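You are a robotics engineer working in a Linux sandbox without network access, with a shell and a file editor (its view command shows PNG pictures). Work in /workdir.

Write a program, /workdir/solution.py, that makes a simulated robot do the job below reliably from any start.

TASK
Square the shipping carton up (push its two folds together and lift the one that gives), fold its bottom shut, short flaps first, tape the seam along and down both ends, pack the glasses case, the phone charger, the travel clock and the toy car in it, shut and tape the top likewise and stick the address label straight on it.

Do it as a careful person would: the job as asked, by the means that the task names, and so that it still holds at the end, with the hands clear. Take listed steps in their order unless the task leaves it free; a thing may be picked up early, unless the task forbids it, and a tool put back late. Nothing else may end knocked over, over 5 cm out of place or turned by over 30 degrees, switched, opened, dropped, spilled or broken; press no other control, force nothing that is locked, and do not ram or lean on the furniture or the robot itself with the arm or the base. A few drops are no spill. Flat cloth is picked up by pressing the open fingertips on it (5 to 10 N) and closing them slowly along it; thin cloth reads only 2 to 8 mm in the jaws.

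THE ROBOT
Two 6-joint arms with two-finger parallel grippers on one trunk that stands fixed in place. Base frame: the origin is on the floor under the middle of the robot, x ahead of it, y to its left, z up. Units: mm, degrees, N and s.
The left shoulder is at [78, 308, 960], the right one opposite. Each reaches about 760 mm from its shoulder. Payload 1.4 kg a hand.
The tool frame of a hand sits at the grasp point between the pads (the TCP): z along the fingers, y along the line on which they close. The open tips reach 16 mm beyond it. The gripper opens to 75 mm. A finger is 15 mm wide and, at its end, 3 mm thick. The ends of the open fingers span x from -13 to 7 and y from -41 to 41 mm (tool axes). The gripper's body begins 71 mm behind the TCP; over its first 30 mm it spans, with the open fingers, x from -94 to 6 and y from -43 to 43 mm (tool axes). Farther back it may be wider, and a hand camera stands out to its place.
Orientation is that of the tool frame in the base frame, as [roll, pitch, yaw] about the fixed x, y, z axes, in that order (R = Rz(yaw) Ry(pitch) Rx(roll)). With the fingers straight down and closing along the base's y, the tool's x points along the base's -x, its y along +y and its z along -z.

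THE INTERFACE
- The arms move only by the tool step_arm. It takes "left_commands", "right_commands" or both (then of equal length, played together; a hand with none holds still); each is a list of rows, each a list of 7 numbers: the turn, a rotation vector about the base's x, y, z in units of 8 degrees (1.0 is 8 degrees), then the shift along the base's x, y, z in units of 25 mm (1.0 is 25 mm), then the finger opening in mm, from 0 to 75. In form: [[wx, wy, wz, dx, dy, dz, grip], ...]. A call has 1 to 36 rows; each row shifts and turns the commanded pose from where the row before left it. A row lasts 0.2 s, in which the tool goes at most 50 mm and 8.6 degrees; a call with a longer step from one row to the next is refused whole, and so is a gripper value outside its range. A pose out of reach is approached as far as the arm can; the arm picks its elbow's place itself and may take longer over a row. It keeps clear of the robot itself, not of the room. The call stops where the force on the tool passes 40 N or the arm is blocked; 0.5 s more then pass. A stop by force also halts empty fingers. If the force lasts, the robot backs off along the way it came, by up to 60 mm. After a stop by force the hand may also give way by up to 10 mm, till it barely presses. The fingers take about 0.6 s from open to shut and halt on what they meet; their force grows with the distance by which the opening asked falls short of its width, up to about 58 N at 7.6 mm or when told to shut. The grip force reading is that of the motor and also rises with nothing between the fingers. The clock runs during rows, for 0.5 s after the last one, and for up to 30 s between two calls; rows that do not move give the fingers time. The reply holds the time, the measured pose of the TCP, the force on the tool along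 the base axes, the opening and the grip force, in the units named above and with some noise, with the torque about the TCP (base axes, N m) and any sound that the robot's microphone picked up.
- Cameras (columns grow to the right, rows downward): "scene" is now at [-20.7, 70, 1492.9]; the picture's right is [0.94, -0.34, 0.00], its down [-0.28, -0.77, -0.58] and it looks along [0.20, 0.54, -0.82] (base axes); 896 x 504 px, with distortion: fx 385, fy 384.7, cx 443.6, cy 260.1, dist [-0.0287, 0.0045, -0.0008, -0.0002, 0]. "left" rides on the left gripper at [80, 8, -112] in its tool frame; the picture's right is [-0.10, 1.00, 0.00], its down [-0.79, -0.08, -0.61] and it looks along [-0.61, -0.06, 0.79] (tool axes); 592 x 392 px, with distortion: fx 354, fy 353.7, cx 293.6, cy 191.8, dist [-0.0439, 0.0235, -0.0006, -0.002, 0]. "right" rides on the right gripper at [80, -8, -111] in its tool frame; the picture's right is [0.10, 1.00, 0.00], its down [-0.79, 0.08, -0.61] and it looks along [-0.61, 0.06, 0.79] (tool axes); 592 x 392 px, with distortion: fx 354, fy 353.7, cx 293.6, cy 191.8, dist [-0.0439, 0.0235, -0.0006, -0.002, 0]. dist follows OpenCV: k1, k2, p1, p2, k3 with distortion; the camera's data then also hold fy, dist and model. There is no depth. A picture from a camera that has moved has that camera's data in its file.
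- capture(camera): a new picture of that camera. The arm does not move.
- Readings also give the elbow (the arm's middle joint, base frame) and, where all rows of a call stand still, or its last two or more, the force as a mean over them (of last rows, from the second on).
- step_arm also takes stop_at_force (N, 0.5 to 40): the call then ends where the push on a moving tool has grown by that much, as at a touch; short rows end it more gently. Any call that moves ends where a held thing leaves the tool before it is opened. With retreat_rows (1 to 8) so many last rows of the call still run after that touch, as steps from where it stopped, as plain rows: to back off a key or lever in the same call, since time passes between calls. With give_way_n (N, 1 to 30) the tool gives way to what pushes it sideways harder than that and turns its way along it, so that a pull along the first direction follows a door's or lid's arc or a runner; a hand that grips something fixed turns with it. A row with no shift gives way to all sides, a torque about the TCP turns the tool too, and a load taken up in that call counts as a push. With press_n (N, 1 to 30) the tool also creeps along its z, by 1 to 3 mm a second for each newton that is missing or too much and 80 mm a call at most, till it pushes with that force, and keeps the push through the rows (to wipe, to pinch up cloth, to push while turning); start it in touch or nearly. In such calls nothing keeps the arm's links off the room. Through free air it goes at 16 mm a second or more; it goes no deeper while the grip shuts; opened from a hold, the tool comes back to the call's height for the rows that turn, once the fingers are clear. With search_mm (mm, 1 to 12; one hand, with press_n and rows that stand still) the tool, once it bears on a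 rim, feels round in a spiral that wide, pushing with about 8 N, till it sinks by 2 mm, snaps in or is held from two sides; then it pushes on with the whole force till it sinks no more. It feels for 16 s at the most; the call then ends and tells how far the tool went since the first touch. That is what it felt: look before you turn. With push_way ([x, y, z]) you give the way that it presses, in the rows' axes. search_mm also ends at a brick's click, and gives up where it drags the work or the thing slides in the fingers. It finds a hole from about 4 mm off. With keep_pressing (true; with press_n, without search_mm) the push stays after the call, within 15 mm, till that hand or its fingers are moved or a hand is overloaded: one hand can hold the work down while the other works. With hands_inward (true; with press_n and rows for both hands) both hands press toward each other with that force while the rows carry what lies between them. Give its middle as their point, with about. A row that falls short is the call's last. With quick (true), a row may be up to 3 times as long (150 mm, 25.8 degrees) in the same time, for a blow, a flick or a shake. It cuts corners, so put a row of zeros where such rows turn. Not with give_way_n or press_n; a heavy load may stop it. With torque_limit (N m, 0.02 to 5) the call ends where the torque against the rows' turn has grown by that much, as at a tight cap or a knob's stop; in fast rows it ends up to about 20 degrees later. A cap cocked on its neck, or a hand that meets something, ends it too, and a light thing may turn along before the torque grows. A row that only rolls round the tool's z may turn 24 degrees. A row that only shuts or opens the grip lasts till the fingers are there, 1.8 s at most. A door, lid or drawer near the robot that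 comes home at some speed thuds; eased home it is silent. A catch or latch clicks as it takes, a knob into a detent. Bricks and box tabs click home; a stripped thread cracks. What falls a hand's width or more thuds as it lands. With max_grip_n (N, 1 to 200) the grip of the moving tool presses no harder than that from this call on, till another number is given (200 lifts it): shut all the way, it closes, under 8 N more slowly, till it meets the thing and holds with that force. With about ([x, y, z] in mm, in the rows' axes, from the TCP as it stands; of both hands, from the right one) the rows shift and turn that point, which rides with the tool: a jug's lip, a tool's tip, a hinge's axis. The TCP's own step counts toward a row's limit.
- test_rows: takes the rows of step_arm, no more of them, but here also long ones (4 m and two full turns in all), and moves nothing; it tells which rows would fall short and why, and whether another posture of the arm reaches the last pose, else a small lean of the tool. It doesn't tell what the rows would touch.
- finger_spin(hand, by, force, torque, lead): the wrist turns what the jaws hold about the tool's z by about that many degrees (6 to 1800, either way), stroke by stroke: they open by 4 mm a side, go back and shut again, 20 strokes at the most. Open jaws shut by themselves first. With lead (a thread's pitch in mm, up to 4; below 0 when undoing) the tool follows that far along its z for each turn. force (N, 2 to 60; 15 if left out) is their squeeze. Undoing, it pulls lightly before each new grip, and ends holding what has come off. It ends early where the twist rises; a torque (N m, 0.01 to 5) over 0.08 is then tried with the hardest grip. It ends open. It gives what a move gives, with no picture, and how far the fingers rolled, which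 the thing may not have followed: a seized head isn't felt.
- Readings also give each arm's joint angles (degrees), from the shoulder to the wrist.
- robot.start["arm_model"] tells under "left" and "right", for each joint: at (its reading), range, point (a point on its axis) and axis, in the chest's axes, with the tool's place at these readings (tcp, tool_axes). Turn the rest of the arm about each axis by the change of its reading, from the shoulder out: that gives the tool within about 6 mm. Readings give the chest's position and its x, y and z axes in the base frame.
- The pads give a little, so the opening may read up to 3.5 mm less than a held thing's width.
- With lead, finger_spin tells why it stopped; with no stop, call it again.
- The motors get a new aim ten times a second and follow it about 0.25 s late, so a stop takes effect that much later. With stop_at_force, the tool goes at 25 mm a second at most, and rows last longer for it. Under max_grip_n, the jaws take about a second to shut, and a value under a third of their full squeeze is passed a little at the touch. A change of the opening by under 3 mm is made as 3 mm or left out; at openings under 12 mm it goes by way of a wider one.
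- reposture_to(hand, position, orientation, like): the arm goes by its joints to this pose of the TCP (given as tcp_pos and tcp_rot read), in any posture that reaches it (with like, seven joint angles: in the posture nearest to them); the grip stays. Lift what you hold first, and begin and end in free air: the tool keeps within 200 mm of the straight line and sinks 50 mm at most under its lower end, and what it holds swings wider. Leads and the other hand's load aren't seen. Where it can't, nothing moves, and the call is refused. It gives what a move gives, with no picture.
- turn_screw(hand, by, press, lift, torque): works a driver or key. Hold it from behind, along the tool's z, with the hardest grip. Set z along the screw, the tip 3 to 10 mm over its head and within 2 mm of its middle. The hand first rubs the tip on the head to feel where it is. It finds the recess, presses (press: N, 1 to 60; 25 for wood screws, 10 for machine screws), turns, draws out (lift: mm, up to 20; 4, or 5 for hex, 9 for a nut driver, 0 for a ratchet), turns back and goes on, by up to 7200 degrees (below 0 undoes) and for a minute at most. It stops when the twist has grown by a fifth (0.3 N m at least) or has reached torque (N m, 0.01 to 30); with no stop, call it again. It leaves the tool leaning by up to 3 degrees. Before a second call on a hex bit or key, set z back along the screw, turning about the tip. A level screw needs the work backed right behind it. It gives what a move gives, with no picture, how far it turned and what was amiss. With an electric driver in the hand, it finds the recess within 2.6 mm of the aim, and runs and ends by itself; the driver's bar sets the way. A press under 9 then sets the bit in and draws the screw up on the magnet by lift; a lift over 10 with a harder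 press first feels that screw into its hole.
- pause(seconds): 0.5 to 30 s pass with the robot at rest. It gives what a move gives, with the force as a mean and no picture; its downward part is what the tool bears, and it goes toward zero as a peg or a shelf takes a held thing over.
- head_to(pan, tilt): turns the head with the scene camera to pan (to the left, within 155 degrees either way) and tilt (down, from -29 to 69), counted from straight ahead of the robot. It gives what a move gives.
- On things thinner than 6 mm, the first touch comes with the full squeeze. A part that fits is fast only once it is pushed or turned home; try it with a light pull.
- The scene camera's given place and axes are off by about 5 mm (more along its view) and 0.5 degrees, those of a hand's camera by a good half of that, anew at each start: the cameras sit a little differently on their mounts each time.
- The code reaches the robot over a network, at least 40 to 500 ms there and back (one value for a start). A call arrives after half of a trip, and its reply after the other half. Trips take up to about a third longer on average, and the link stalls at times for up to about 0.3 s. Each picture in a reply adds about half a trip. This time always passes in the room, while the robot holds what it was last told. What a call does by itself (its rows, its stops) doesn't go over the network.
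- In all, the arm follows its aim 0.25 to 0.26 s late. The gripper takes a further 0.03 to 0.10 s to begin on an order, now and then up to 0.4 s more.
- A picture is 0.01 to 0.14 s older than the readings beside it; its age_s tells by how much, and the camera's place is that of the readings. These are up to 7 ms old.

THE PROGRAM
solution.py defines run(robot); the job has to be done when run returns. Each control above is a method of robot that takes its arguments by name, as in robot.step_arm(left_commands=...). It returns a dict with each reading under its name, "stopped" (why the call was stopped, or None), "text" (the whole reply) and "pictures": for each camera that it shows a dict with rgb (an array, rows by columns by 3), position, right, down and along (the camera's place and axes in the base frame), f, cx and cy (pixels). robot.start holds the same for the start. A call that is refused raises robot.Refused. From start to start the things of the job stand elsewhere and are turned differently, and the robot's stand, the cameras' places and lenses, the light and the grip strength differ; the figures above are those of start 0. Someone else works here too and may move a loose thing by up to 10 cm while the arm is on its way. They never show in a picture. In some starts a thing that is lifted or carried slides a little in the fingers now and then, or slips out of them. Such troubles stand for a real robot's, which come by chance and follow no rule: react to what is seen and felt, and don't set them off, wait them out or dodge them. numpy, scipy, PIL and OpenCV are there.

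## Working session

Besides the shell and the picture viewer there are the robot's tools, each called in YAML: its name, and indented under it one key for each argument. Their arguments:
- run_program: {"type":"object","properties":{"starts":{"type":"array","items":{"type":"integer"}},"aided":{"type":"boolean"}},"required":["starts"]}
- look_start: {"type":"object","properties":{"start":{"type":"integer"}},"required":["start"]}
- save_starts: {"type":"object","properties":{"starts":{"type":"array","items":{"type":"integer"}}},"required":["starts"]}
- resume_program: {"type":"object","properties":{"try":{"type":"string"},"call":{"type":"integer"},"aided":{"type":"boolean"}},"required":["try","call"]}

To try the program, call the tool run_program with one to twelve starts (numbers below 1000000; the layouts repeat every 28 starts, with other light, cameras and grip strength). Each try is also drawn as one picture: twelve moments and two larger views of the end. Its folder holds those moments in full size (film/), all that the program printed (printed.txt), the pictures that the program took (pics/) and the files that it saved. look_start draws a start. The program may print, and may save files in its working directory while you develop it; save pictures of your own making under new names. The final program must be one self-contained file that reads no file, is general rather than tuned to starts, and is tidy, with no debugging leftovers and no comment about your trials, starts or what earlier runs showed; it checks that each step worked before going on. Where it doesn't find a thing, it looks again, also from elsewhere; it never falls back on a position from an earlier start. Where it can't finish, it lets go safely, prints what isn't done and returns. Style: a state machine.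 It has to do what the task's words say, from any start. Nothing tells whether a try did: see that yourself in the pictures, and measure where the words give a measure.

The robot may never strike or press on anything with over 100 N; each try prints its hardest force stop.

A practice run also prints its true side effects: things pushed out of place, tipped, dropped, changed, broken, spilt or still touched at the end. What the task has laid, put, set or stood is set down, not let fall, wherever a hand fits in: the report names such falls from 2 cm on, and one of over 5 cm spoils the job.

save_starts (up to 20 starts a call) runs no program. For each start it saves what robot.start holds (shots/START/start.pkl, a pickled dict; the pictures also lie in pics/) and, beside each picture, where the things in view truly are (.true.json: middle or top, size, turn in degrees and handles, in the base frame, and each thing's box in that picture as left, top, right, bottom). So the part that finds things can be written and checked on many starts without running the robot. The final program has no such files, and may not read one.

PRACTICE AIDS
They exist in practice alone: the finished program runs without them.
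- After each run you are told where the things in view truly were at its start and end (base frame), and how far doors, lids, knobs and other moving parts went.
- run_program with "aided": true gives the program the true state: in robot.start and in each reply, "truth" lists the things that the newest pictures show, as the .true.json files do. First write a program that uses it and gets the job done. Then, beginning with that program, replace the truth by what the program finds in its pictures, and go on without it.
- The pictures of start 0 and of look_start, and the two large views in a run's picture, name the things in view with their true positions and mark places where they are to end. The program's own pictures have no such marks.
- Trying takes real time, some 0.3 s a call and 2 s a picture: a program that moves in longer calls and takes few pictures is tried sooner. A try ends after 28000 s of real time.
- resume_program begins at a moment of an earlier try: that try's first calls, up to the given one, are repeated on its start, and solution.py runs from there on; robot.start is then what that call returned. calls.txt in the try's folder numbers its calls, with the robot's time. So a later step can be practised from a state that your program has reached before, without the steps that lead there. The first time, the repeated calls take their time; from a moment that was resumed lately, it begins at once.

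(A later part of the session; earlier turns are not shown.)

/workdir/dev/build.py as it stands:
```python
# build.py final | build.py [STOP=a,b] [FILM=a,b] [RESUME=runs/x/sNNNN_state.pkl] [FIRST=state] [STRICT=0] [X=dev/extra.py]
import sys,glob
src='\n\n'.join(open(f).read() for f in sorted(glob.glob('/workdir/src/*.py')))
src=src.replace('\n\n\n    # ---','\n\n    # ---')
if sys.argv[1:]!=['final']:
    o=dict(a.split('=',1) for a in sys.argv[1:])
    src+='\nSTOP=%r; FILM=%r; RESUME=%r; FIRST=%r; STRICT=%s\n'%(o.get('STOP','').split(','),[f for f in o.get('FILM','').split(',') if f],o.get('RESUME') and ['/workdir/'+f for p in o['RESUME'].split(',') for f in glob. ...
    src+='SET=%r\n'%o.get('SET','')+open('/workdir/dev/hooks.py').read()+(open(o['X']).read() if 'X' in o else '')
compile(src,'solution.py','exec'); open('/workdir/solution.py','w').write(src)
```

```bash
cd /workdir && sed -n '/^class Body/,$p' src/b_arms.py
```

```text
class Body:
    """Both arms."""

    def __init__(self, robot):
        self.robot = robot
        self.arms = {hand: Arm(hand, robot.start) for hand in HANDS}
        self.left, self.right = self.arms.values()

    def take(self, reply):
        for arm in self.arms.values():
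            arm.read(reply)
        return reply

    def move(self, left=None, right=None, step=30.0, turn=6.0, rest=0, **options):
        """Lead the hands through their aims, in time with each other; tell why the robot stopped, if it did."""
        paths = {self.arms[hand]: [path] if isinstance(path, Aim) else list(path)
                 for hand, path in zip(HANDS, (left, right)) if path}
        rows = {arm: [] for arm in paths}
        for arm in paths:
            if arm.adrift:
                self.restate(arm)
        for k in range(max(map(len, paths.values()))):
            aims = {arm: path[min(k, len(path) - 1)] for arm, path in paths.items()}
            count = math.ceil(max(arm.rows_needed(aim, step, turn) for arm, aim in aims.items()))
            for arm, aim in aims.items():
                rows[arm] += arm.rows_to(aim, count)
        for arm in rows:
            rows[arm] += [arm.row_to(*arm.command)] * rest
        for k in range(0, len(rows[arm]), 36):
            stopped = self.send({arm: rows[arm][k:] for arm in rows}, options)
            if stopped:
                return stopped
        return None

    def start_afresh(self):
        """Have both hands' poses restated before they next move."""
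        self.left.adrift = self.right.adrift = True

    def restate(self, arm):
        """Tell the robot a hand's pose outright, since rows only add to whatever it commands."""
        p, R = arm.command
        with suppress(self.robot.Refused):
            self.take(self.robot.reposture_to(hand=arm.hand, position=p.tolist(), like=np.insert(arm.q, 2, 0).tolist(),
                                              orientation=Rotation.from_matrix(R).as_euler('xyz', True).tolist()))
            arm.adrift = False

    def send(self, rows, options):
        """Run as many rows as one call takes. A stop resets both commands, a row out of reach only its own hand's."""
        reply = self.take(self.robot.step_arm(**{arm.hand + '_commands': rows[arm][:36] for arm in rows}, **options))
        short = dict(re.findall(r'(left|right) hand out of reach[^:]*: row (\d+)', reply['text']))
        for hand, arm in self.arms.items():
            if reply['stopped'] or hand in short:
                arm.forget()
            elif short:
                arm.take_back(rows.get(arm, [])[min(map(int, short.values())):])
        return reply['stopped'] or short and 'out of reach'

    def go(self, may_slip=False, **move):
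        """A move that must not be stopped, unless by something that may well slip from between the fingers."""
        stopped = self.move(**move)
        if may_slip and 'left the tool' in str(stopped):
            stopped = self.move(**move)
        if stopped:
            raise Setback(f'the arm was stopped ({stopped})')

    def settle(self, *hands, tolerance=1.2):
        """Bring hands that are in free air exactly to their aims."""
        for _ in range(4):
            astray = [self.arms[hand] for hand in hands if not self.arms[hand].is_there(tolerance)]
            if not astray:
                return
            for arm in astray:
                arm.correct()
            self.go(**{arm.hand: arm.aim for arm in astray})
        if max(norm(arm.miss()) for arm in astray) > 13:
            raise Setback("something is in the hand's way")

    def reach(self, tolerance=1.2, step=30.0, **paths):
        self.go(step=step, **paths)
        self.settle(*paths, tolerance=tolerance)

    def insist(self, **paths):
        """Lead hands against something that yields; each pushes the harder, the more it stays behind."""
        more = dict.fromkeys(paths, 0.0)
        for aims in zip(*paths.values()):
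            for _ in range(4):
                harder = {hand: aim.by(push=aim.push * (1 + more[hand] / max(norm(aim.push), 3)))
                          for hand, aim in zip(paths, aims)}
                self.go(may_slip=True, step=7, turn=4, **harder)
                lacks = {hand: self.arms[hand].lack() for hand in paths}
                more = {hand: np.clip(more[hand] + np.clip(lack / 6, -1.5, 1.5), -2, 7) * bool(lack)
                        for hand, lack in lacks.items()}
                if max(lacks.values()) < 6:
                    break
            if max(lacks.values()) > 20:
                raise Setback('the card does not yield')

    def feel(self, hand, way, aim):
        """Press lightly on a surface at an aim; tell by how much it lies off the aim."""
        self.go(step=5, **{hand: [aim.by(push=NONE), aim.by(way, push=way * 4)]})
        return way * dot(self.arms[hand].here(aim.at).point - aim.point, way)

    def set_grip(self, force=200, **openings):
        for hand, opening in openings.items():
            self.arms[hand].grip = opening
        self.move(rest=2, max_grip_n=force, **{hand: self.arms[hand].aim for hand in openings})

    def set_down(self, hand):
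        """Lower what a hand holds till it rests on something, and let go."""
        arm = self.arms[hand]
        height = TABLE.gaps(arm.balls(arm.q)).min()
        self.move(step=5, stop_at_force=8, **{hand: arm.here().by(Z * -height)})
        arm.let_go()
        self.set_grip(**{hand: 75})

    def clearance(self, obstacles, **postures):
        """For each ball of the arms at these postures, its distance from the obstacles and from the other arm."""
        balls = {hand: arm.balls(postures.get(hand, arm.q)) for hand, arm in self.arms.items()}
        return np.concatenate([np.minimum((obstacles + TABLE).gaps(balls[hand]),
                                          gaps_between(balls[hand], balls[OTHER[hand]])) for hand in postures], axis=-1)

    def route(self, obstacles, margin, **goals):
        """A free way for one hand, or a straight and free one for both, as their postures; None if there is none."""
        starts = {hand: self.arms[hand].joints(self.arms[hand].aim) for hand in goals}
        ends = {hand: self.arms[hand].joints(goal) for hand, goal in goals.items()}
        start, end = (np.concatenate(list(postures.values())) for postures in (starts, ends))
        at_start, at_end = self.clearance(obstacles, **starts), self.clearance(obstacles, **ends)

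        def clearance(postures):
            return self.clearance(obstacles, **dict(zip(goals, np.hsplit(postures, len(goals)))))

        def is_free(a, b):
            line = joint_line(a, b, 2.0)
            wanted = np.minimum(at_start + 0.5 * norm(line - start)[:, None], at_end + 0.5 * norm(line - end)[:, None])
            return bool((clearance(line) > np.minimum(wanted - 3, margin)).all())

        if is_free(start, end):
            return [start, end]
        return find_route(start, end, is_free, clearance) if len(goals) == 1 else None

    def follow(self, route, **goals):
        line = np.vstack([joint_line(a, b, 0.3) for a, b in zip(route, route[1:])])
        lines = dict(zip(goals, np.hsplit(line, len(goals))))
        poses = [self.arms[hand].chain.pose(lines[hand]) for hand in goals]
        rows = np.max([np.maximum(norm(np.diff(p, axis=0)) / 40, norm(rotvec(R[1:] @ R[:-1].transpose(0, 2, 1))) / 7.2)
                       for p, R in poses], axis=0).cumsum()
        marks = np.searchsorted(rows, np.arange(0.5, rows[-1] - 0.3))
        self.go(step=48, turn=8.4, **{hand: [*map(self.arms[hand].posture, lines[hand][marks]), goal.by(grip=None)]
                                      for hand, goal in goals.items()})

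    def travel(self, obstacles, **goals):
        """Take hands to their goals through free air: together if the straight way is free, else one by one."""
        def gap_to_other(hand):
            arm, other = self.arms[hand], self.arms[OTHER[hand]]
            return gaps_between(arm.balls(arm.joints(goals[hand])), other.balls(other.q)).min()

        singles = [{hand: goals[hand]} for hand in sorted(goals, key=gap_to_other)[::-1] if gap_to_other(hand) > 0]
        for margin, movers in itertools.product((22, 8, 0), [goals] * (len(goals) - 1) + singles):
            route = self.route(obstacles, margin, **movers)
            if route:
                self.follow(route, **movers)
                for hand in goals.keys() - movers.keys():
                    self.travel(obstacles, **{hand: goals[hand]})
                return
        raise Setback('the arm has no free way')

    def back_off(self, obstacles):
        """End all pushing, and draw each hand that is near something straight away from it."""
        for hand, arm in self.arms.items():
            here, arm.bias = arm.here(), np.zeros(6)
            now = self.clearance(obstacles, **{hand: arm.q})
            ways = np.vstack([Z, -here.R[:, 2], unit(np.random.default_rng(0).normal(size=(80, 3)))])
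            shifts = ways[:, None] * np.arange(6, 61, 6)[:, None] * (now.min() < 25)
            q = arm.joints(here.by(shifts))
            gaps = self.clearance(obstacles, **{hand: q})
            nearer = np.minimum(gaps - np.minimum(now, 15), 0).min(axis=(1, 2))
            merit = np.minimum(gaps[:, -1], 40).mean(axis=1) + 2 * nearer + 5 * np.minimum(joint_room(q[:, -1]), 0)
            self.move(step=10, **{hand: [here, here.by(shifts[merit.argmax(), -1])]})
```

```bash
cd /workdir; rm -rf src_113; cp -r src src_113; python3 dev/build.py STRICT=6; awk 'length>120' src/*.py | head; python3 -m pyflakes solution.py | head; df -h /workdir | tail -1
```

```text
/dev/vda        252G   14G   68G  18% /
python3.13: No module named pyflakes
```

run_program:
  starts: [114,115,116,117,118,119,120,121,122,123,124,125]
  aided: true

```text
start 114: the program ran to its end; ended at 1758 s after 645 calls; force stops 0; side effects: none; picture: runs/113_start114/film.png
truly, at the start (base frame, mm): shipping carton middle [483.0, 195.0, 742.0], turned -57.0 degrees; glasses case middle [618.0, -253.0, 762.0], turned -74.0 degrees; shipping carton inside top [446.0, 171.0, 818.0], turned -57.0 degrees; phone charger middle [511.0, -200.0, 758.0], turned -80.0 degrees; travel clock middle [526.0, -274.0, 772.0], turned -71.0 degrees; toy car middle [546.0, -350.0, 763.0], turned -73.0 degrees; shipping carton left bottom flap middle [393.0, 179.0, 748.0], turned to 0.0 degrees (shut 90.0, open 0.0); shipping carton front bottom flap middle [408.0, 148.0, 742.0], turned to 0.0 degrees (shut 90.0, open 0.0); shipping carton left wall middle [464.0, 225.0, 748.0], turned to 2.0 degrees (shut 90.0, open 0.0); shipping carton back bottom flap middle [489.0, 21.0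, 751.0], turned to 0.0 degrees (shut 90.0, open 0.0); shipping carton right bottom flap middle [511.0, -6.0, 744.0], turned to -0.0 degrees (shut 90.0, open 0.0); shipping carton left top flap middle [536.0, 271.0, 748.0], turned to 0.0 degrees (shut 90.0, open 0.0); lost property tray middle [573.0, -264.0, 747.0], turned -76.0 degrees; shipping carton back wall middle [564.0, 69.0, 751.0], turned to 178.0 degrees (shut 90.0, open 0.0); shipping carton front top flap middle [558.0, 243.0, 742.0], turned to 0.0 degrees (shut 90.0, open 0.0); shipping carton back top flap middle [639.0, 117.0, 751.0], turned to 0.0 degrees (shut 90.0, open 0.0)
truly, at the end (base frame, mm): address label middle [505.0, 50.0, 845.0], turned -141.0 degrees
truly, parts that move: shipping carton left bottom flap turns from 90 (shut) to 0 (open) degrees: 0 at the start, -0.1 to 164.5 on the way, 89.7 at the end; shipping carton front bottom flap turns from 90 (shut) to 0 (open) degrees: 0 at the start, 0 to 90.3 on the way, 90 at the end; shipping carton left wall turns from 90 (shut) to 0 (open) degrees: 2 at the start, 2 to 135 on the way, 87.5 at the end; shipping carton back bottom flap turns from 90 (shut) to 0 (open) degrees: 0 at the start, -2.8 to 90.4 on the way, 90 at the end; shipping carton right bottom flap turns from 90 (shut) to 0 (open) degrees: -0 at the start, -0 to 164.4 on the way, 89.7 at the end; shipping carton left top flap turns from 90 (shut) to 0 (open) degrees: 0 at the start, 0 to 134 on the way, 90 at the end; shipping carton back wall turns from 90 (shut) to 0 (open) degrees: 178 at the start, 45 to 178 on the way, 92.5 at the end; shipping carton front top flap turns from 90 (shut) to 0 (open) degrees: 0 at the start, -1.5 to 90.3 on the way, 90.1 at the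 end
135 fold_long_flaps the arm was stopped (out of reach)

start 115: the program ran to its end; ended at 1746 s after 663 calls; force stops 0; side effects: none; picture: runs/113_start115/film.png
truly, at the start (base frame, mm): glasses case middle [478.0, -279.0, 762.0], turned -87.0 degrees; shipping carton inside top [429.0, 145.0, 818.0], turned -112.0 degrees; phone charger middle [386.0, -203.0, 758.0], turned -93.0 degrees; travel clock middle [383.0, -278.0, 772.0], turned -84.0 degrees; toy car middle [385.0, -356.0, 763.0], turned -86.0 degrees; address label middle [600.0, -232.0, 815.0], turned -75.0 degrees; lost property tray middle [432.0, -280.0, 747.0], turned -89.0 degrees; shipping carton back bottom flap middle [332.0, 23.0, 751.0], turned to 0.0 degrees (shut 90.0, open 0.0); shipping carton right wall middle [401.0, -43.0, 744.0], turned to 2.0 degrees (shut 90.0, open 0.0); shipping carton right bottom flap middle [322.0, -11.0, 744.0], turned to -0.0 degrees (shut 90.0, open 0.0); shipping carton right top flap middle [480.0, -74.0, 744.0], turned to -0.0 degrees (shut 90.0, open 0.0); shipping carton back wall middle [414.0, -10.0, 751.0], turned to 178.0 degrees (shut 90.0, open 0.0); shipping carton front bottom flap middle [388.0, 162.0, 742.0], turned to 0.0 degrees (shut 90.0, open 0.0); shipping carton back top flap middle [497.0, -43.0, 751.0], turned to 0.0 degrees (shut 90.0, open 0.0); shipping carton left bottom flap middle [404.0, 193.0, 748.0], turned to 0.0 degrees (shut 90.0, open 0.0); label feeder middle [625.0, -225.0, 777.0], turned -75.0 degrees
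truly, at the end (base frame, mm): shipping carton middle [618.0, 51.0, 792.0], turned -59.0 degrees; address label middle [508.0, 41.0, 845.0], turned -148.0 degrees
truly, parts that move: shipping carton back bottom flap turns from 90 (shut) to 0 (open) degrees: 0 at the start, -0.7 to 90.3 on the way, 90 at the end; shipping carton right wall turns from 90 (shut) to 0 (open) degrees: 2 at the start, 2 to 91.6 on the way, 91.1 at the end; shipping carton right bottom flap turns from 90 (shut) to 0 (open) degrees: -0 at the start, -0.5 to 166.2 on the way, 89.7 at the end; shipping carton right top flap turns from 90 (shut) to 0 (open) degrees: -0 at the start, -0.7 to 165.3 on the way, 90 at the end; shipping carton back wall turns from 90 (shut) to 0 (open) degrees: 178 at the start, 45 to 178 on the way, 88.9 at the end; shipping carton front bottom flap turns from 90 (shut) to 0 (open) degrees: 0 at the start, -0.3 to 90.3 on the way, 90 at the end; shipping carton back top flap turns from 90 (shut) to 0 (open) degrees: 0 at the start, -1.8 to 90.3 on the way, 90.3 at the end; shipping carton left bottom flap turns from 90 (shut) to 0 (open) degrees: 0 at the start, -1 to 162 on the way, 89.7 at the end

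start 116: the program ran to its end; ended at 1963 s after 747 calls; force stops 0; side effects: none; picture: runs/113_start116/film.png
truly, at the start (base frame, mm): shipping carton middle [363.0, 254.0, 742.0], turned -48.0 degrees; glasses case middle [625.0, -87.0, 762.0], turned -50.0 degrees; shipping carton inside top [330.0, 224.0, 818.0], turned -48.0 degrees; phone charger middle [506.0, -83.0, 758.0], turned -56.0 degrees; travel clock middle [550.0, -144.0, 772.0], turned -47.0 degrees; toy car middle [598.0, -205.0, 763.0], turned -49.0 degrees; address label middle [754.0, -11.0, 815.0], turned -55.0 degrees; shipping carton left bottom flap middle [277.0, 223.0, 748.0], turned to 0.0 degrees (shut 90.0, open 0.0); shipping carton left wall middle [340.0, 280.0, 748.0], turned to 2.0 degrees (shut 90.0, open 0.0); shipping carton front bottom flap middle [297.0, 195.0, 742.0], turned to 0.0 degrees (shut 90.0, open 0.0); shipping carton left top flap middle [403.0, 337.0, 748.0], turned to 0.0 degrees (shut 90.0, open 0.0); shipping carton right bottom flap middle [424.0, 60.0, 744.0], turned to -0.0 degrees (shut 90.0, open 0.0); shipping carton back bottom flap middle [398.0, 83.0, 751.0], turned to 0.0 degrees (shut 90.0, open 0.0); shipping carton back wall middle [464.0, 143.0, 751.0], turned to 178.0 degrees (shut 90.0, open 0.0); shipping carton front top flap middle [429.0, 314.0, 742.0], turned to 0.0 degrees (shut 90.0, open 0.0); shipping carton back top flap middle [530.0, 202.0, 751.0], turned to 0.0 degrees (shut 90.0, open 0.0)
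truly, at the end (base frame, mm): address label middle [453.0, 152.0, 845.0], turned -116.0 degrees
truly, parts that move: shipping carton left bottom flap turns from 90 (shut) to 0 (open) degrees: 0 at the start, -0.5 to 164.2 on the way, 89.7 at the end; shipping carton left wall turns from 90 (shut) to 0 (open) degrees: 2 at the start, 2 to 135 on the way, 90.9 at the end; shipping carton front bottom flap turns from 90 (shut) to 0 (open) degrees: 0 at the start, -0.1 to 90.3 on the way, 90 at the end; shipping carton left top flap turns from 90 (shut) to 0 (open) degrees: 0 at the start, -1.8 to 128.5 on the way, 90 at the end; shipping carton right bottom flap turns from 90 (shut) to 0 (open) degrees: -0 at the start, -0 to 164.9 on the way, 89.7 at the end; shipping carton back bottom flap turns from 90 (shut) to 0 (open) degrees: 0 at the start, -0.7 to 90.3 on the way, 90 at the end; shipping carton back wall turns from 90 (shut) to 0 (open) degrees: 178 at the start, 45 to 178 on the way, 89.1 at the end; shipping carton front top flap turns from 90 (shut) to 0 (open) degrees: 0 at the start, -1 to 90.3 on the way, 90.2 at the end
112 fold_short_flaps the carton is out of square

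start 117: the program ran to its end; ended at 1896 s after 734 calls; force stops 0; side effects: none; picture: runs/113_start117/film.png
truly, at the start (base frame, mm): shipping carton middle [440.0, 84.0, 742.0], turned -104.0 degrees; glasses case middle [234.0, -360.0, 762.0], turned 92.0 degrees; shipping carton inside top [396.0, 95.0, 818.0], turned -104.0 degrees; phone charger middle [324.0, -438.0, 758.0], turned 86.0 degrees; travel clock middle [328.0, -363.0, 772.0], turned 95.0 degrees; toy car middle [328.0, -285.0, 763.0], turned 93.0 degrees; address label middle [496.0, -348.0, 815.0], turned -104.0 degrees; lost property tray middle [280.0, -361.0, 747.0], turned 90.0 degrees; shipping carton back bottom flap middle [317.0, -40.0, 751.0], turned to 0.0 degrees (shut 90.0, open 0.0); shipping carton front bottom flap middle [354.0, 105.0, 742.0], turned to 0.0 degrees (shut 90.0, open 0.0); shipping carton right bottom flap middle [313.0, -75.0, 744.0], turned to -0.0 degrees (shut 90.0, open 0.0); shipping carton left bottom flap middle [366.0, 138.0, 748.0], turned to 0.0 degrees (shut 90.0, open 0.0); shipping carton back wall middle [404.0, -62.0, 751.0], turned to 178.0 degrees (shut 90.0, open 0.0); shipping carton right wall middle [395.0, -96.0, 744.0], turned to 2.0 degrees (shut 90.0, open 0.0); shipping carton left wall middle [448.0, 118.0, 748.0], turned to 2.0 degrees (shut 90.0, open 0.0); label feeder middle [521.0, -354.0, 777.0], turned -104.0 degrees
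truly, at the end (base frame, mm): shipping carton middle [499.0, 13.0, 792.0], turned -16.0 degrees; address label middle [436.0, -82.0, 845.0], turned -107.0 degrees
truly, parts that move: shipping carton back bottom flap turns from 90 (shut) to 0 (open) degrees: 0 at the start, -2.5 to 90.4 on the way, 90 at the end; shipping carton front bottom flap turns from 90 (shut) to 0 (open) degrees: 0 at the start, 0 to 90.4 on the way, 90 at the end; shipping carton right bottom flap turns from 90 (shut) to 0 (open) degrees: -0 at the start, -0.4 to 163.8 on the way, 89.7 at the end; shipping carton left bottom flap turns from 90 (shut) to 0 (open) degrees: 0 at the start, 0 to 165.7 on the way, 89.7 at the end; shipping carton back wall turns from 90 (shut) to 0 (open) degrees: 178 at the start, 45 to 178 on the way, 89.8 at the end; shipping carton right wall turns from 90 (shut) to 0 (open) degrees: 2 at the start, 2 to 135 on the way, 90.2 at the end; shipping carton left wall turns from 90 (shut) to 0 (open) degrees: 2 at the start, 2 to 135 on the way, 90.2 at the end; shipping carton front top flap turns from 90 (shut) to 0 (open) degrees: 0 at the start, -2 to 90.3 on the way, 90.2 at the end
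95 tip_over the arm was stopped (stopped in row 14 (right hand
554 tape the carton has been moved

start 118: the program ran to its end; ended at 990 s after 378 calls; force stops 0; side effects: none; picture: runs/113_start118/film.png
truly, at the start (base frame, mm): shipping carton middle [527.0, 34.0, 742.0], turned -101.0 degrees; glasses case middle [545.0, -399.0, 762.0], turned -113.0 degrees; shipping carton inside top [483.0, 43.0, 818.0], turned -101.0 degrees; phone charger middle [496.0, -291.0, 758.0], turned -119.0 degrees; travel clock middle [461.0, -358.0, 772.0], turned -110.0 degrees; toy car middle [427.0, -428.0, 763.0], turned -112.0 degrees; address label middle [718.0, -343.0, 815.0], turned -68.0 degrees; shipping carton right bottom flap middle [408.0, -131.0, 744.0], turned to -0.0 degrees (shut 90.0, open 0.0); shipping carton back bottom flap middle [411.0, -96.0, 751.0], turned to 0.0 degrees (shut 90.0, open 0.0); shipping carton front bottom flap middle [440.0, 51.0, 742.0], turned to 0.0 degrees (shut 90.0, open 0.0); shipping carton left bottom flap middle [450.0, 85.0, 748.0], turned to 0.0 degrees (shut 90.0, open 0.0); shipping carton right wall middle [491.0, -147.0, 744.0], turned to 2.0 degrees (shut 90.0, open 0.0); shipping carton back wall middle [498.0, -113.0, 751.0], turned to 178.0 degrees (shut 90.0, open 0.0); lost property tray middle [503.0, -380.0, 747.0], turned -115.0 degrees; shipping carton right top flap middle [575.0, -164.0, 744.0], turned to -0.0 degrees (shut 90.0, open 0.0); shipping carton left wall middle [534.0, 69.0, 748.0], turned to 2.0 degrees (shut 90.0, open 0.0)
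truly, at the end (base frame, mm): shipping carton middle [624.0, -21.0, 866.0], turned 134.0 degrees; glasses case middle [545.0, -399.0, 762.0], turned -113.0 degrees; shipping carton inside top [569.0, -75.0, 911.0], turned 134.0 degrees; phone charger middle [496.0, -291.0, 758.0], turned -119.0 degrees; travel clock middle [461.0, -358.0, 772.0], turned -110.0 degrees; toy car middle [427.0, -428.0, 763.0], turned -112.0 degrees; address label middle [718.0, -343.0, 815.0], turned -68.0 degrees; red tape gun middle [820.0, 407.0, 769.0], turned -109.0 degrees; carton leaflet middle [884.0, 8.0, 873.0], turned -105.0 degrees
truly, parts that move: shipping carton right bottom flap turns from 90 (shut) to 0 (open) degrees: -0 at the start, -0.4 to 165.2 on the way, 90 at the end; shipping carton back bottom flap turns from 90 (shut) to 0 (open) degrees: 0 at the start, -1.7 to 90.3 on the way, 90.3 at the end; shipping carton front bottom flap turns from 90 (shut) to 0 (open) degrees: 0 at the start, 0 to 90.3 on the way, 90.2 at the end; shipping carton left bottom flap turns from 90 (shut) to 0 (open) degrees: 0 at the start, -1.1 to 165.6 on the way, 90 at the end; shipping carton right wall turns from 90 (shut) to 0 (open) degrees: 2 at the start, 2 to 89 on the way, 87.4 at the end; shipping carton back wall turns from 90 (shut) to 0 (open) degrees: 178 at the start, 45 to 178 on the way, 92.6 at the end; shipping carton right top flap turns from 90 (shut) to 0 (open) degrees: -0 at the start, -0 to -0 on the way, 0 at the end; shipping carton left wall turns from 90 (shut) to 0 (open) degrees: 2 at the start, 2 to 135 on the way, 87.4 at the end
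109 fold_short_flaps the carton is out of square
279 tape the arm was stopped (stopped in row 12 (left hand)
302 tape the hands have no room
327 tape the hands have no room
338 tape the hands have no room
364 tape the hands have no room
378 tape the hands have no room

start 119: the program ran to its end; ended at 1977 s after 779 calls; force stops 0; side effects: none; picture: runs/113_start119/film.png
truly, at the start (base frame, mm): shipping carton middle [499.0, 232.0, 742.0], turned -80.0 degrees; glasses case middle [507.0, -178.0, 762.0], turned 102.0 degrees; shipping carton inside top [455.0, 224.0, 818.0], turned -80.0 degrees; phone charger middle [610.0, -239.0, 758.0], turned 96.0 degrees; travel clock middle [600.0, -164.0, 772.0], turned 105.0 degrees; toy car middle [587.0, -87.0, 763.0], turned 103.0 degrees; address label middle [732.0, -203.0, 815.0], turned -65.0 degrees; shipping carton left bottom flap middle [409.0, 251.0, 748.0], turned to 0.0 degrees (shut 90.0, open 0.0); shipping carton front bottom flap middle [411.0, 216.0, 742.0], turned to 0.0 degrees (shut 90.0, open 0.0); shipping carton left wall middle [492.0, 267.0, 748.0], turned to 2.0 degrees (shut 90.0, open 0.0); shipping carton back bottom flap middle [438.0, 69.0, 751.0], turned to 0.0 degrees (shut 90.0, open 0.0); shipping carton right bottom flap middle [448.0, 35.0, 744.0], turned to -0.0 degrees (shut 90.0, open 0.0); shipping carton back wall middle [526.0, 85.0, 751.0], turned to 178.0 degrees (shut 90.0, open 0.0); shipping carton left top flap middle [576.0, 282.0, 748.0], turned to 0.0 degrees (shut 90.0, open 0.0); shipping carton front top flap middle [586.0, 248.0, 742.0], turned to 0.0 degrees (shut 90.0, open 0.0); lost property tray middle [553.0, -170.0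, 747.0], turned 100.0 degrees
truly, at the end (base frame, mm): shipping carton middle [617.0, 201.0, 792.0], turned -41.0 degrees; address label middle [519.0, 157.0, 845.0], turned -130.0 degrees
truly, parts that move: shipping carton left bottom flap turns from 90 (shut) to 0 (open) degrees: 0 at the start, 0 to 165.7 on the way, 89.7 at the end; shipping carton front bottom flap turns from 90 (shut) to 0 (open) degrees: 0 at the start, -0.8 to 90.3 on the way, 90 at the end; shipping carton left wall turns from 90 (shut) to 0 (open) degrees: 2 at the start, 2 to 135 on the way, 88.6 at the end; shipping carton back bottom flap turns from 90 (shut) to 0 (open) degrees: 0 at the start, -1.9 to 90.3 on the way, 90 at the end; shipping carton right bottom flap turns from 90 (shut) to 0 (open) degrees: -0 at the start, -0 to 165.7 on the way, 89.7 at the end; shipping carton back wall turns from 90 (shut) to 0 (open) degrees: 178 at the start, 45 to 178 on the way, 91.4 at the end; shipping carton left top flap turns from 90 (shut) to 0 (open) degrees: 0 at the start, -0.4 to 135.1 on the way, 90 at the end; shipping carton front top flap turns from 90 (shut) to 0 (open) degrees: 0 at the start, -0.4 to 90.3 on the way, 90.1 at the end
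97 tip_over the arm was stopped (stopped in row 14 (left hand)
671 tape the tape has not stuck all the way

start 120: the program ran to its end; ended at 1724 s after 665 calls; force stops 0; side effects: none; picture: runs/113_start120/film.png
truly, at the start (base frame, mm): shipping carton middle [462.0, 203.0, 742.0], turned -75.0 degrees; glasses case middle [516.0, -234.0, 762.0], turned 29.0 degrees; phone charger middle [488.0, -350.0, 758.0], turned 23.0 degrees; travel clock middle [557.0, -319.0, 772.0], turned 32.0 degrees; toy car middle [626.0, -284.0, 763.0], turned 30.0 degrees; address label middle [702.0, -152.0, 815.0], turned -78.0 degrees; shipping carton right bottom flap middle [427.0, 3.0, 744.0], turned to -0.0 degrees (shut 90.0, open 0.0); lost property tray middle [537.0, -275.0, 747.0], turned 27.0 degrees; shipping carton back bottom flap middle [414.0, 36.0, 751.0], turned to 0.0 degrees (shut 90.0, open 0.0); shipping carton front bottom flap middle [376.0, 181.0, 742.0], turned to 0.0 degrees (shut 90.0, open 0.0); shipping carton left bottom flap middle [371.0, 216.0, 748.0], turned to 0.0 degrees (shut 90.0, open 0.0); shipping carton back wall middle [500.0, 58.0, 751.0], turned to 178.0 degrees (shut 90.0, open 0.0); shipping carton left wall middle [454.0, 237.0, 748.0], turned to 2.0 degrees (shut 90.0, open 0.0); shipping carton back top flap middle [586.0, 81.0, 751.0], turned to 0.0 degrees (shut 90.0, open 0.0); label feeder middle [727.0, -147.0, 777.0], turned -78.0 degrees; shipping carton left top flap middle [536.0, 259.0, 748.0], turned to 0.0 degrees (shut 90.0, open 0.0)
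truly, at the end (base frame, mm): shipping carton middle [613.0, 62.0, 792.0], turned -54.0 degrees; address label middle [501.0, 38.0, 845.0], turned -144.0 degrees
truly, parts that move: shipping carton right bottom flap turns from 90 (shut) to 0 (open) degrees: -0 at the start, -0 to 165.3 on the way, 89.7 at the end; shipping carton back bottom flap turns from 90 (shut) to 0 (open) degrees: 0 at the start, -1.2 to 90.4 on the way, 90 at the end; shipping carton front bottom flap turns from 90 (shut) to 0 (open) degrees: 0 at the start, -0.1 to 90.4 on the way, 90 at the end; shipping carton left bottom flap turns from 90 (shut) to 0 (open) degrees: 0 at the start, -1.3 to 162.9 on the way, 89.7 at the end; shipping carton back wall turns from 90 (shut) to 0 (open) degrees: 178 at the start, 45 to 178 on the way, 89.3 at the end; shipping carton left wall turns from 90 (shut) to 0 (open) degrees: 2 at the start, 2 to 135 on the way, 90.7 at the end; shipping carton back top flap turns from 90 (shut) to 0 (open) degrees: 0 at the start, -1.2 to 90.3 on the way, 90.3 at the end; shipping carton left top flap turns from 90 (shut) to 0 (open) degrees: 0 at the start, 0 to 133.1 on the way, 90 at the end

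start 121: the program ran to its end; ended at 1785 s after 663 calls; force stops 0; side effects: none; picture: runs/113_start121/film.png
truly, at the start (base frame, mm): shipping carton middle [457.0, 234.0, 742.0], turned -86.0 degrees; glasses case middle [465.0, -183.0, 762.0], turned -84.0 degrees; shipping carton inside top [412.0, 231.0, 818.0], turned -86.0 degrees; phone charger middle [369.0, -113.0, 758.0], turned -90.0 degrees; travel clock middle [371.0, -188.0, 772.0], turned -81.0 degrees; toy car middle [377.0, -266.0, 763.0], turned -83.0 degrees; address label middle [604.0, -231.0, 815.0], turned -71.0 degrees; shipping carton front bottom flap middle [368.0, 228.0, 742.0], turned to 0.0 degrees (shut 90.0, open 0.0); shipping carton left bottom flap middle [370.0, 263.0, 748.0], turned to 0.0 degrees (shut 90.0, open 0.0); shipping carton back bottom flap middle [378.0, 79.0, 751.0], turned to 0.0 degrees (shut 90.0, open 0.0); lost property tray middle [419.0, -186.0, 747.0], turned -86.0 degrees; shipping carton left wall middle [455.0, 269.0, 748.0], turned to 2.0 degrees (shut 90.0, open 0.0); shipping carton right bottom flap middle [384.0, 44.0, 744.0], turned to -0.0 degrees (shut 90.0, open 0.0); shipping carton back wall middle [467.0, 84.0, 751.0], turned to 178.0 degrees (shut 90.0, open 0.0); shipping carton right wall middle [469.0, 49.0, 744.0], turned to 2.0 degrees (shut 90.0, open 0.0); shipping carton left top flap middle [539.0, 275.0, 748.0], turned to 0.0 degrees (shut 90.0, open 0.0)
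truly, at the end (base frame, mm): shipping carton middle [530.0, 125.0, 792.0], turned -39.0 degrees; address label middle [438.0, 64.0, 845.0], turned -128.0 degrees
truly, parts that move: shipping carton front bottom flap turns from 90 (shut) to 0 (open) degrees: 0 at the start, -1.5 to 90.3 on the way, 90 at the end; shipping carton left bottom flap turns from 90 (shut) to 0 (open) degrees: 0 at the start, -0.9 to 165.1 on the way, 89.7 at the end; shipping carton back bottom flap turns from 90 (shut) to 0 (open) degrees: 0 at the start, -1.6 to 90.4 on the way, 90 at the end; shipping carton left wall turns from 90 (shut) to 0 (open) degrees: 2 at the start, 2 to 135 on the way, 87.5 at the end; shipping carton right bottom flap turns from 90 (shut) to 0 (open) degrees: -0 at the start, -0 to 165.3 on the way, 89.7 at the end; shipping carton back wall turns from 90 (shut) to 0 (open) degrees: 178 at the start, 45 to 178 on the way, 92.5 at the end; shipping carton right wall turns from 90 (shut) to 0 (open) degrees: 2 at the start, 2 to 92.4 on the way, 87.5 at the end; shipping carton left top flap turns from 90 (shut) to 0 (open) degrees: 0 at the start, 0 to 134 on the way, 90 at the end

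start 122: the program ran to its end; ended at 1673 s after 673 calls; force stops 0; side effects: none; picture: runs/113_start122/film.png
truly, at the start (base frame, mm): glasses case middle [438.0, -317.0, 762.0], turned -81.0 degrees; shipping carton inside top [457.0, 83.0, 818.0], turned -96.0 degrees; phone charger middle [338.0, -251.0, 758.0], turned -87.0 degrees; travel clock middle [344.0, -327.0, 772.0], turned -78.0 degrees; toy car middle [354.0, -404.0, 763.0], turned -80.0 degrees; address label middle [580.0, -325.0, 815.0], turned -82.0 degrees; lost property tray middle [392.0, -323.0, 747.0], turned -83.0 degrees; shipping carton right bottom flap middle [398.0, -97.0, 744.0], turned to -0.0 degrees (shut 90.0, open 0.0); shipping carton front bottom flap middle [413.0, 88.0, 742.0], turned to 0.0 degrees (shut 90.0, open 0.0); shipping carton back bottom flap middle [398.0, -61.0, 751.0], turned to 0.0 degrees (shut 90.0, open 0.0); shipping carton left bottom flap middle [421.0, 122.0, 748.0], turned to 0.0 degrees (shut 90.0, open 0.0); shipping carton right wall middle [482.0, -106.0, 744.0], turned to 2.0 degrees (shut 90.0, open 0.0); shipping carton back wall middle [486.0, -71.0, 751.0], turned to 178.0 degrees (shut 90.0, open 0.0); shipping carton right top flap middle [567.0, -114.0, 744.0], turned to -0.0 degrees (shut 90.0, open 0.0); label feeder middle [606.0, -322.0, 777.0], turned -82.0 degrees; shipping carton left wall middle [505.0, 113.0, 748.0], turned to 2.0 degrees (shut 90.0, open 0.0)
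truly, at the end (base frame, mm): shipping carton middle [586.0, 19.0, 792.0], turned -54.0 degrees; address label middle [481.0, -8.0, 845.0], turned -143.0 degrees
truly, parts that move: shipping carton right bottom flap turns from 90 (shut) to 0 (open) degrees: -0 at the start, -0 to 162.9 on the way, 89.7 at the end; shipping carton front bottom flap turns from 90 (shut) to 0 (open) degrees: 0 at the start, -0.5 to 90.4 on the way, 90 at the end; shipping carton back bottom flap turns from 90 (shut) to 0 (open) degrees: 0 at the start, -1.5 to 90.3 on the way, 90 at the end; shipping carton left bottom flap turns from 90 (shut) to 0 (open) degrees: 0 at the start, 0 to 165.6 on the way, 89.7 at the end; shipping carton right wall turns from 90 (shut) to 0 (open) degrees: 2 at the start, 2 to 90.2 on the way, 90.2 at the end; shipping carton back wall turns from 90 (shut) to 0 (open) degrees: 178 at the start, 45 to 178 on the way, 89.8 at the end; shipping carton right top flap turns from 90 (shut) to 0 (open) degrees: -0 at the start, -0 to 164.3 on the way, 95.5 at the end; shipping carton left wall turns from 90 (shut) to 0 (open) degrees: 2 at the start, 2 to 135 on the way, 90.2 at the end

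start 123: the program ran to its end; ended at 1821 s after 689 calls; force stops 0; side effects: none; picture: runs/113_start123/film.png
truly, at the start (base frame, mm): shipping carton middle [526.0, 170.0, 742.0], turned -94.0 degrees; glasses case middle [596.0, -256.0, 762.0], turned -63.0 degrees; shipping carton inside top [481.0, 174.0, 818.0], turned -94.0 degrees; phone charger middle [482.0, -224.0, 758.0], turned -69.0 degrees; travel clock middle [510.0, -294.0, 772.0], turned -60.0 degrees; toy car middle [543.0, -365.0, 763.0], turned -62.0 degrees; shipping carton back bottom flap middle [426.0, 28.0, 751.0], turned to 0.0 degrees (shut 90.0, open 0.0); shipping carton front bottom flap middle [437.0, 177.0, 742.0], turned to 0.0 degrees (shut 90.0, open 0.0); shipping carton left bottom flap middle [443.0, 212.0, 748.0], turned to 0.0 degrees (shut 90.0, open 0.0); shipping carton right bottom flap middle [427.0, -8.0, 744.0], turned to -0.0 degrees (shut 90.0, open 0.0); shipping carton back wall middle [514.0, 21.0, 751.0], turned to 178.0 degrees (shut 90.0, open 0.0); shipping carton left wall middle [528.0, 205.0, 748.0], turned to 2.0 degrees (shut 90.0, open 0.0); shipping carton right wall middle [512.0, -14.0, 744.0], turned to 2.0 degrees (shut 90.0, open 0.0); shipping carton back top flap middle [603.0, 14.0, 751.0], turned to 0.0 degrees (shut 90.0, open 0.0); lost property tray middle [555.0, -276.0, 747.0], turned -65.0 degrees; shipping carton front top flap middle [614.0, 164.0, 742.0], turned to 0.0 degrees (shut 90.0, open 0.0)
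truly, at the end (base frame, mm): shipping carton middle [600.0, 67.0, 792.0], turned -55.0 degrees; address label middle [496.0, 38.0, 845.0], turned -143.0 degrees
truly, parts that move: shipping carton back bottom flap turns from 90 (shut) to 0 (open) degrees: 0 at the start, -2.2 to 90.3 on the way, 90 at the end; shipping carton front bottom flap turns from 90 (shut) to 0 (open) degrees: 0 at the start, 0 to 90.3 on the way, 90 at the end; shipping carton left bottom flap turns from 90 (shut) to 0 (open) degrees: 0 at the start, 0 to 165.2 on the way, 89.7 at the end; shipping carton right bottom flap turns from 90 (shut) to 0 (open) degrees: -0 at the start, -0.5 to 165.7 on the way, 89.7 at the end; shipping carton back wall turns from 90 (shut) to 0 (open) degrees: 178 at the start, 45 to 178 on the way, 91.4 at the end; shipping carton left wall turns from 90 (shut) to 0 (open) degrees: 2 at the start, 2 to 135 on the way, 88.6 at the end; shipping carton right wall turns from 90 (shut) to 0 (open) degrees: 2 at the start, 2 to 92.4 on the way, 88.6 at the end; shipping carton back top flap turns from 90 (shut) to 0 (open) degrees: 0 at the start, -0.6 to 90.3 on the way, 90.3 at the end

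start 124: the program ran to its end; ended at 1023 s after 423 calls; force stops 0; side effects: none; picture: runs/113_start124/film.png
truly, at the start (base frame, mm): glasses case middle [432.0, -372.0, 762.0], turned -94.0 degrees; shipping carton inside top [429.0, 78.0, 818.0], turned -117.0 degrees; phone charger middle [350.0, -285.0, 758.0], turned -100.0 degrees; travel clock middle [339.0, -360.0, 772.0], turned -91.0 degrees; toy car middle [330.0, -437.0, 763.0], turned -93.0 degrees; address label middle [554.0, -431.0, 815.0], turned -96.0 degrees; shipping carton back bottom flap middle [321.0, -35.0, 751.0], turned to 0.0 degrees (shut 90.0, open 0.0); shipping carton right bottom flap middle [309.0, -68.0, 744.0], turned to -0.0 degrees (shut 90.0, open 0.0); shipping carton front bottom flap middle [390.0, 98.0, 742.0], turned to 0.0 degrees (shut 90.0, open 0.0); shipping carton left bottom flap middle [410.0, 128.0, 748.0], turned to 0.0 degrees (shut 90.0, open 0.0); shipping carton back wall middle [400.0, -76.0, 751.0], turned to 178.0 degrees (shut 90.0, open 0.0); shipping carton right wall middle [384.0, -107.0, 744.0], turned to 2.0 degrees (shut 90.0, open 0.0); lost property tray middle [386.0, -367.0, 747.0], turned -96.0 degrees; shipping carton left wall middle [485.0, 89.0, 748.0], turned to 2.0 degrees (shut 90.0, open 0.0); shipping carton right top flap middle [460.0, -146.0, 744.0], turned to -0.0 degrees (shut 90.0, open 0.0); shipping carton back top flap middle [479.0, -117.0, 751.0], turned to 0.0 degrees (shut 90.0, open 0.0)
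truly, at the end (base frame, mm): shipping carton middle [556.0, -32.0, 866.0], turned -114.0 degrees; glasses case middle [425.0, -383.0, 762.0], turned -93.0 degrees; shipping carton inside top [626.0, -64.0, 911.0], turned -114.0 degrees; phone charger middle [350.0, -285.0, 758.0], turned -100.0 degrees; travel clock middle [339.0, -360.0, 772.0], turned -91.0 degrees; toy car middle [330.0, -437.0, 763.0], turned -93.0 degrees; address label middle [554.0, -431.0, 815.0], turned -96.0 degrees
truly, parts that move: shipping carton back bottom flap turns from 90 (shut) to 0 (open) degrees: 0 at the start, -1.4 to 90.3 on the way, 70 at the end; shipping carton right bottom flap turns from 90 (shut) to 0 (open) degrees: -0 at the start, -0.2 to 164.7 on the way, 89.2 at the end; shipping carton front bottom flap turns from 90 (shut) to 0 (open) degrees: 0 at the start, -15 to 13.6 on the way, -15 at the end; shipping carton left bottom flap turns from 90 (shut) to 0 (open) degrees: 0 at the start, -0.2 to 164.4 on the way, 89.1 at the end; shipping carton back wall turns from 90 (shut) to 0 (open) degrees: 178 at the start, 45 to 178 on the way, 92.6 at the end; shipping carton right wall turns from 90 (shut) to 0 (open) degrees: 2 at the start, 2 to 92.4 on the way, 91.6 at the end; shipping carton left wall turns from 90 (shut) to 0 (open) degrees: 2 at the start, 2 to 135 on the way, 87.4 at the end; shipping carton right top flap turns from 90 (shut) to 0 (open) degrees: -0 at the start, -0.6 to -0 on the way, -0.6 at the end
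172 fold_long_flaps a long flap still stands up
212 fold_long_flaps a long flap still stands up
265 fold_long_flaps a long flap still stands up
319 fold_long_flaps a long flap still stands up
372 fold_long_flaps a long flap still stands up
423 fold_long_flaps a long flap still stands up

start 125: the program ran to its end; ended at 538 s after 150 calls; force stops 0; side effects: none; picture: runs/113_start125/film.png
truly, at the start (base frame, mm): glasses case middle [209.0, -406.0, 762.0], turned 87.0 degrees; shipping carton inside top [389.0, 117.0, 818.0], turned -126.0 degrees; phone charger middle [293.0, -491.0, 758.0], turned 81.0 degrees; travel clock middle [303.0, -416.0, 772.0], turned 90.0 degrees; toy car middle [309.0, -338.0, 763.0], turned 88.0 degrees; address label middle [490.0, -402.0, 815.0], turned -94.0 degrees; shipping carton back bottom flap middle [265.0, 22.0, 751.0], turned to 0.0 degrees (shut 90.0, open 0.0); shipping carton back wall middle [337.0, -30.0, 751.0], turned to 178.0 degrees (shut 90.0, open 0.0); shipping carton right wall middle [316.0, -59.0, 744.0], turned to 2.0 degrees (shut 90.0, open 0.0); shipping carton front bottom flap middle [354.0, 143.0, 742.0], turned to 0.0 degrees (shut 90.0, open 0.0); shipping carton left bottom flap middle [378.0, 170.0, 748.0], turned to 0.0 degrees (shut 90.0, open 0.0); shipping carton back top flap middle [409.0, -82.0, 751.0], turned to 0.0 degrees (shut 90.0, open 0.0); shipping carton right top flap middle [385.0, -108.0, 744.0], turned to -0.0 degrees (shut 90.0, open 0.0); shipping carton left wall middle [446.0, 119.0, 748.0], turned to 2.0 degrees (shut 90.0, open 0.0); lost property tray middle [255.0, -410.0, 747.0], turned 85.0 degrees; shipping carton front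 top flap middle [497.0, 39.0, 742.0], turned to 0.0 degrees (shut 90.0, open 0.0)
truly, at the end (base frame, mm): shipping carton middle [322.0, 120.0, 742.0], turned -79.0 degrees; glasses case middle [209.0, -406.0, 762.0], turned 87.0 degrees; shipping carton inside top [278.0, 111.0, 818.0], turned -79.0 degrees; phone charger middle [293.0, -491.0, 758.0], turned 81.0 degrees; travel clock middle [303.0, -416.0, 772.0], turned 90.0 degrees; toy car middle [309.0, -338.0, 763.0], turned 88.0 degrees; address label middle [490.0, -402.0, 815.0], turned -94.0 degrees; shipping carton back bottom flap middle [244.0, 52.0, 885.0], turned to 1.4 degrees (shut 90.0, open 0.0); shipping carton right bottom flap middle [264.0, -32.0, 813.0], turned to -0.7 degrees (shut 90.0, open 0.0); shipping carton back wall middle [331.0, 68.0, 886.0], turned to 110.5 degrees (shut 90.0, open 0.0); shipping carton right wall middle [348.0, -16.0, 813.0], turned to 69.5 degrees (shut 90.0, open 0.0); shipping carton front bottom flap middle [234.0, 103.0, 742.0], turned to 1.1 degrees (shut 90.0, open 0.0); shipping carton left bottom flap middle [222.0, 188.0, 815.0], turned to 0.2 degrees (shut 90.0, open 0.0); shipping carton back top flap middle [419.0, 85.0, 886.0], turned to 0.3 degrees (shut 90.0, open 0.0); shipping carton left wall middle [306.0, 204.0, 815.0], turned to 69.5 degrees (shut 90.0, open 0.0); shipping carton right top flap middle [431.0, 0.0, 813.0], turned to -0.0 degrees (shut 90.0, open 0.0)
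truly, parts that move: shipping carton back bottom flap turns from 90 (shut) to 0 (open) degrees: 0 at the start, -1.6 to 10.9 on the way, 1.4 at the end; shipping carton back wall turns from 90 (shut) to 0 (open) degrees: 178 at the start, 45 to 178 on the way, 110.5 at the end; shipping carton right wall turns from 90 (shut) to 0 (open) degrees: 2 at the start, 2 to 135 on the way, 69.5 at the end; shipping carton front bottom flap turns from 90 (shut) to 0 (open) degrees: 0 at the start, 0 to 4.9 on the way, 1.1 at the end; shipping carton left bottom flap turns from 90 (shut) to 0 (open) degrees: 0 at the start, 0 to 0.2 on the way, 0.2 at the end; shipping carton back top flap turns from 90 (shut) to 0 (open) degrees: 0 at the start, 0 to 0.3 on the way, 0.3 at the end; shipping carton right top flap turns from 90 (shut) to 0 (open) degrees: -0 at the start, -0 to -0 on the way, -0 at the end; shipping carton left wall turns from 90 (shut) to 0 (open) degrees: 2 at the start, 2 to 135 on the way, 69.5 at the end
100 tip_over the hands cannot shift the carton
110 tip_over the arm was stopped (out of reach)
120 tip_over the arm was stopped (out of reach)
130 tip_over the arm was stopped (out of reach)
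140 tip_over the arm was stopped (out of reach)
150 tip_over the arm was stopped (out of reach)
```

```bash
cd /workdir; n=$(grep -n "^== recover 279 " runs/113_start118/log.txt | cut -d: -f1); sed -n "$((n-14)),\$p" runs/113_start118/log.txt | grep -v "restate\| reco \| back \|seen" | cut -c1-200
```

```text
  plan l 25/25 [48] r 25/21 [ 74  33  94 153]
  handle 4.6
  plan l 25/25 [48] r 25/21 [ 76  32  91 162]
269 tape r -2,0,-3 p14 w0  C=633,38,866/127/90 R[15 -7 35] b48 y0
270 tape l 2,-2,12 p0 w22  C=633,38,866/127/90 R[16 -1 26] b48 y0
  >> 273 heard: rip, rip, rip, rip
274 tape l 0,0,-2 p0 w22  C=633,38,866/127/90 R[-142   -3  -24] b56 y0
  >> 275 heard: rip
275 feel l -1,0,-5 p4 w22  C=633,38,866/127/90 R[-128   -3  -30] b55 y0
  feel [ 0.2 -0.3  0. ]
  >> 276 heard: rip, snap
277 tape l 0,-1,-2 p0 w22 r 1,-3,1 p0 w0  C=630,35,866/127/90 R[-154    1   16] b40 y0
  >> 279 heard: thud, thud stopped in row 12 (left hand): the held thing left the tool; the commanded pose is now the measured one
SETBACK the arm was stopped (stopped in row 12 (left hand): the held thing left the tool; the commanded pose is now the measured one) ['tape', 'put_back', 'approach', 'travel', 'follow', 'go']
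== recover 279 t 749.6 cpu 375.6
== tape 288 t 760.6 cpu 376.2
  plan l 25/25 [  9   3 -83 283]
  found 291 gun 0.05 [ 4.9 14.1] 9
  found 291 gun 0.20 [ 63.7 114.9] 136
  found 294 gun 0.32 [143.1  81.8] 333
  plan l 25/23 [ 22  -4 426 280]
  found 296 gun 0.43 [ 8.  -8.6] 17
  found 296 gun 0.52 [ 45.3 -40.5] -256
  found 298 gun 0.70 [39.3 27.7] -87
  plan l 19/9 [ 30  19 309 311]
  found 302 gun 0.56 [8.8 5.1] 1
SETBACK the hands have no room ['tape', 'take_gun', 'slide', 'g', 'plan']
== recover 302 t 792.9 cpu 382.2
== tape 310 t 803.9 cpu 382.5
  plan l 25/24 [38 13  0] r 25/25 [48  4  0]
320 perf l -2,-2,-6 p0 w75 r 1,-1,-1 p0 w75 rw=87 C=581,1,866/123/90
  plan l 18/6 [ 30  28 307 320]
  found 327 gun 0.55 [0.  1.2] -0
SETBACK the hands have no room ['tape', 'take_gun', 'slide', 'g', 'plan']
== recover 327 t 874.8 cpu 416.5
== tape 335 t 885.1 cpu 416.8
  plan l 18/6 [ 30  24 309 326]
  found 338 gun 0.54 [ 0.3 -1. ] 1
SETBACK the hands have no room ['tape', 'take_gun', 'slide', 'g', 'plan']
== recover 338 t 891.6 cpu 418.1
== tape 346 t 901.9 cpu 418.5
  plan l 25/24 [40 13  0] r 25/25 [45  6  0]
356 perf l 1,-1,5 p0 w75 r 0,-1,-1 p0 w75 rw=87 C=624,-21,866/134/90
  plan l 17/5 [ 30  25 309 319]
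  found 364 gun 0.54 [-0.3  1.1] -1
SETBACK the hands have no room ['tape', 'take_gun', 'slide', 'g', 'plan']
== recover 364 t 970.6 cpu 454.8
== tape 372 t 981.0 cpu 455.2
  plan l 18/6 [ 30  26 308 315]
  found 378 gun 0.52 [0.5 0.2] -0
SETBACK the hands have no room ['tape', 'take_gun', 'slide', 'g', 'plan']
```

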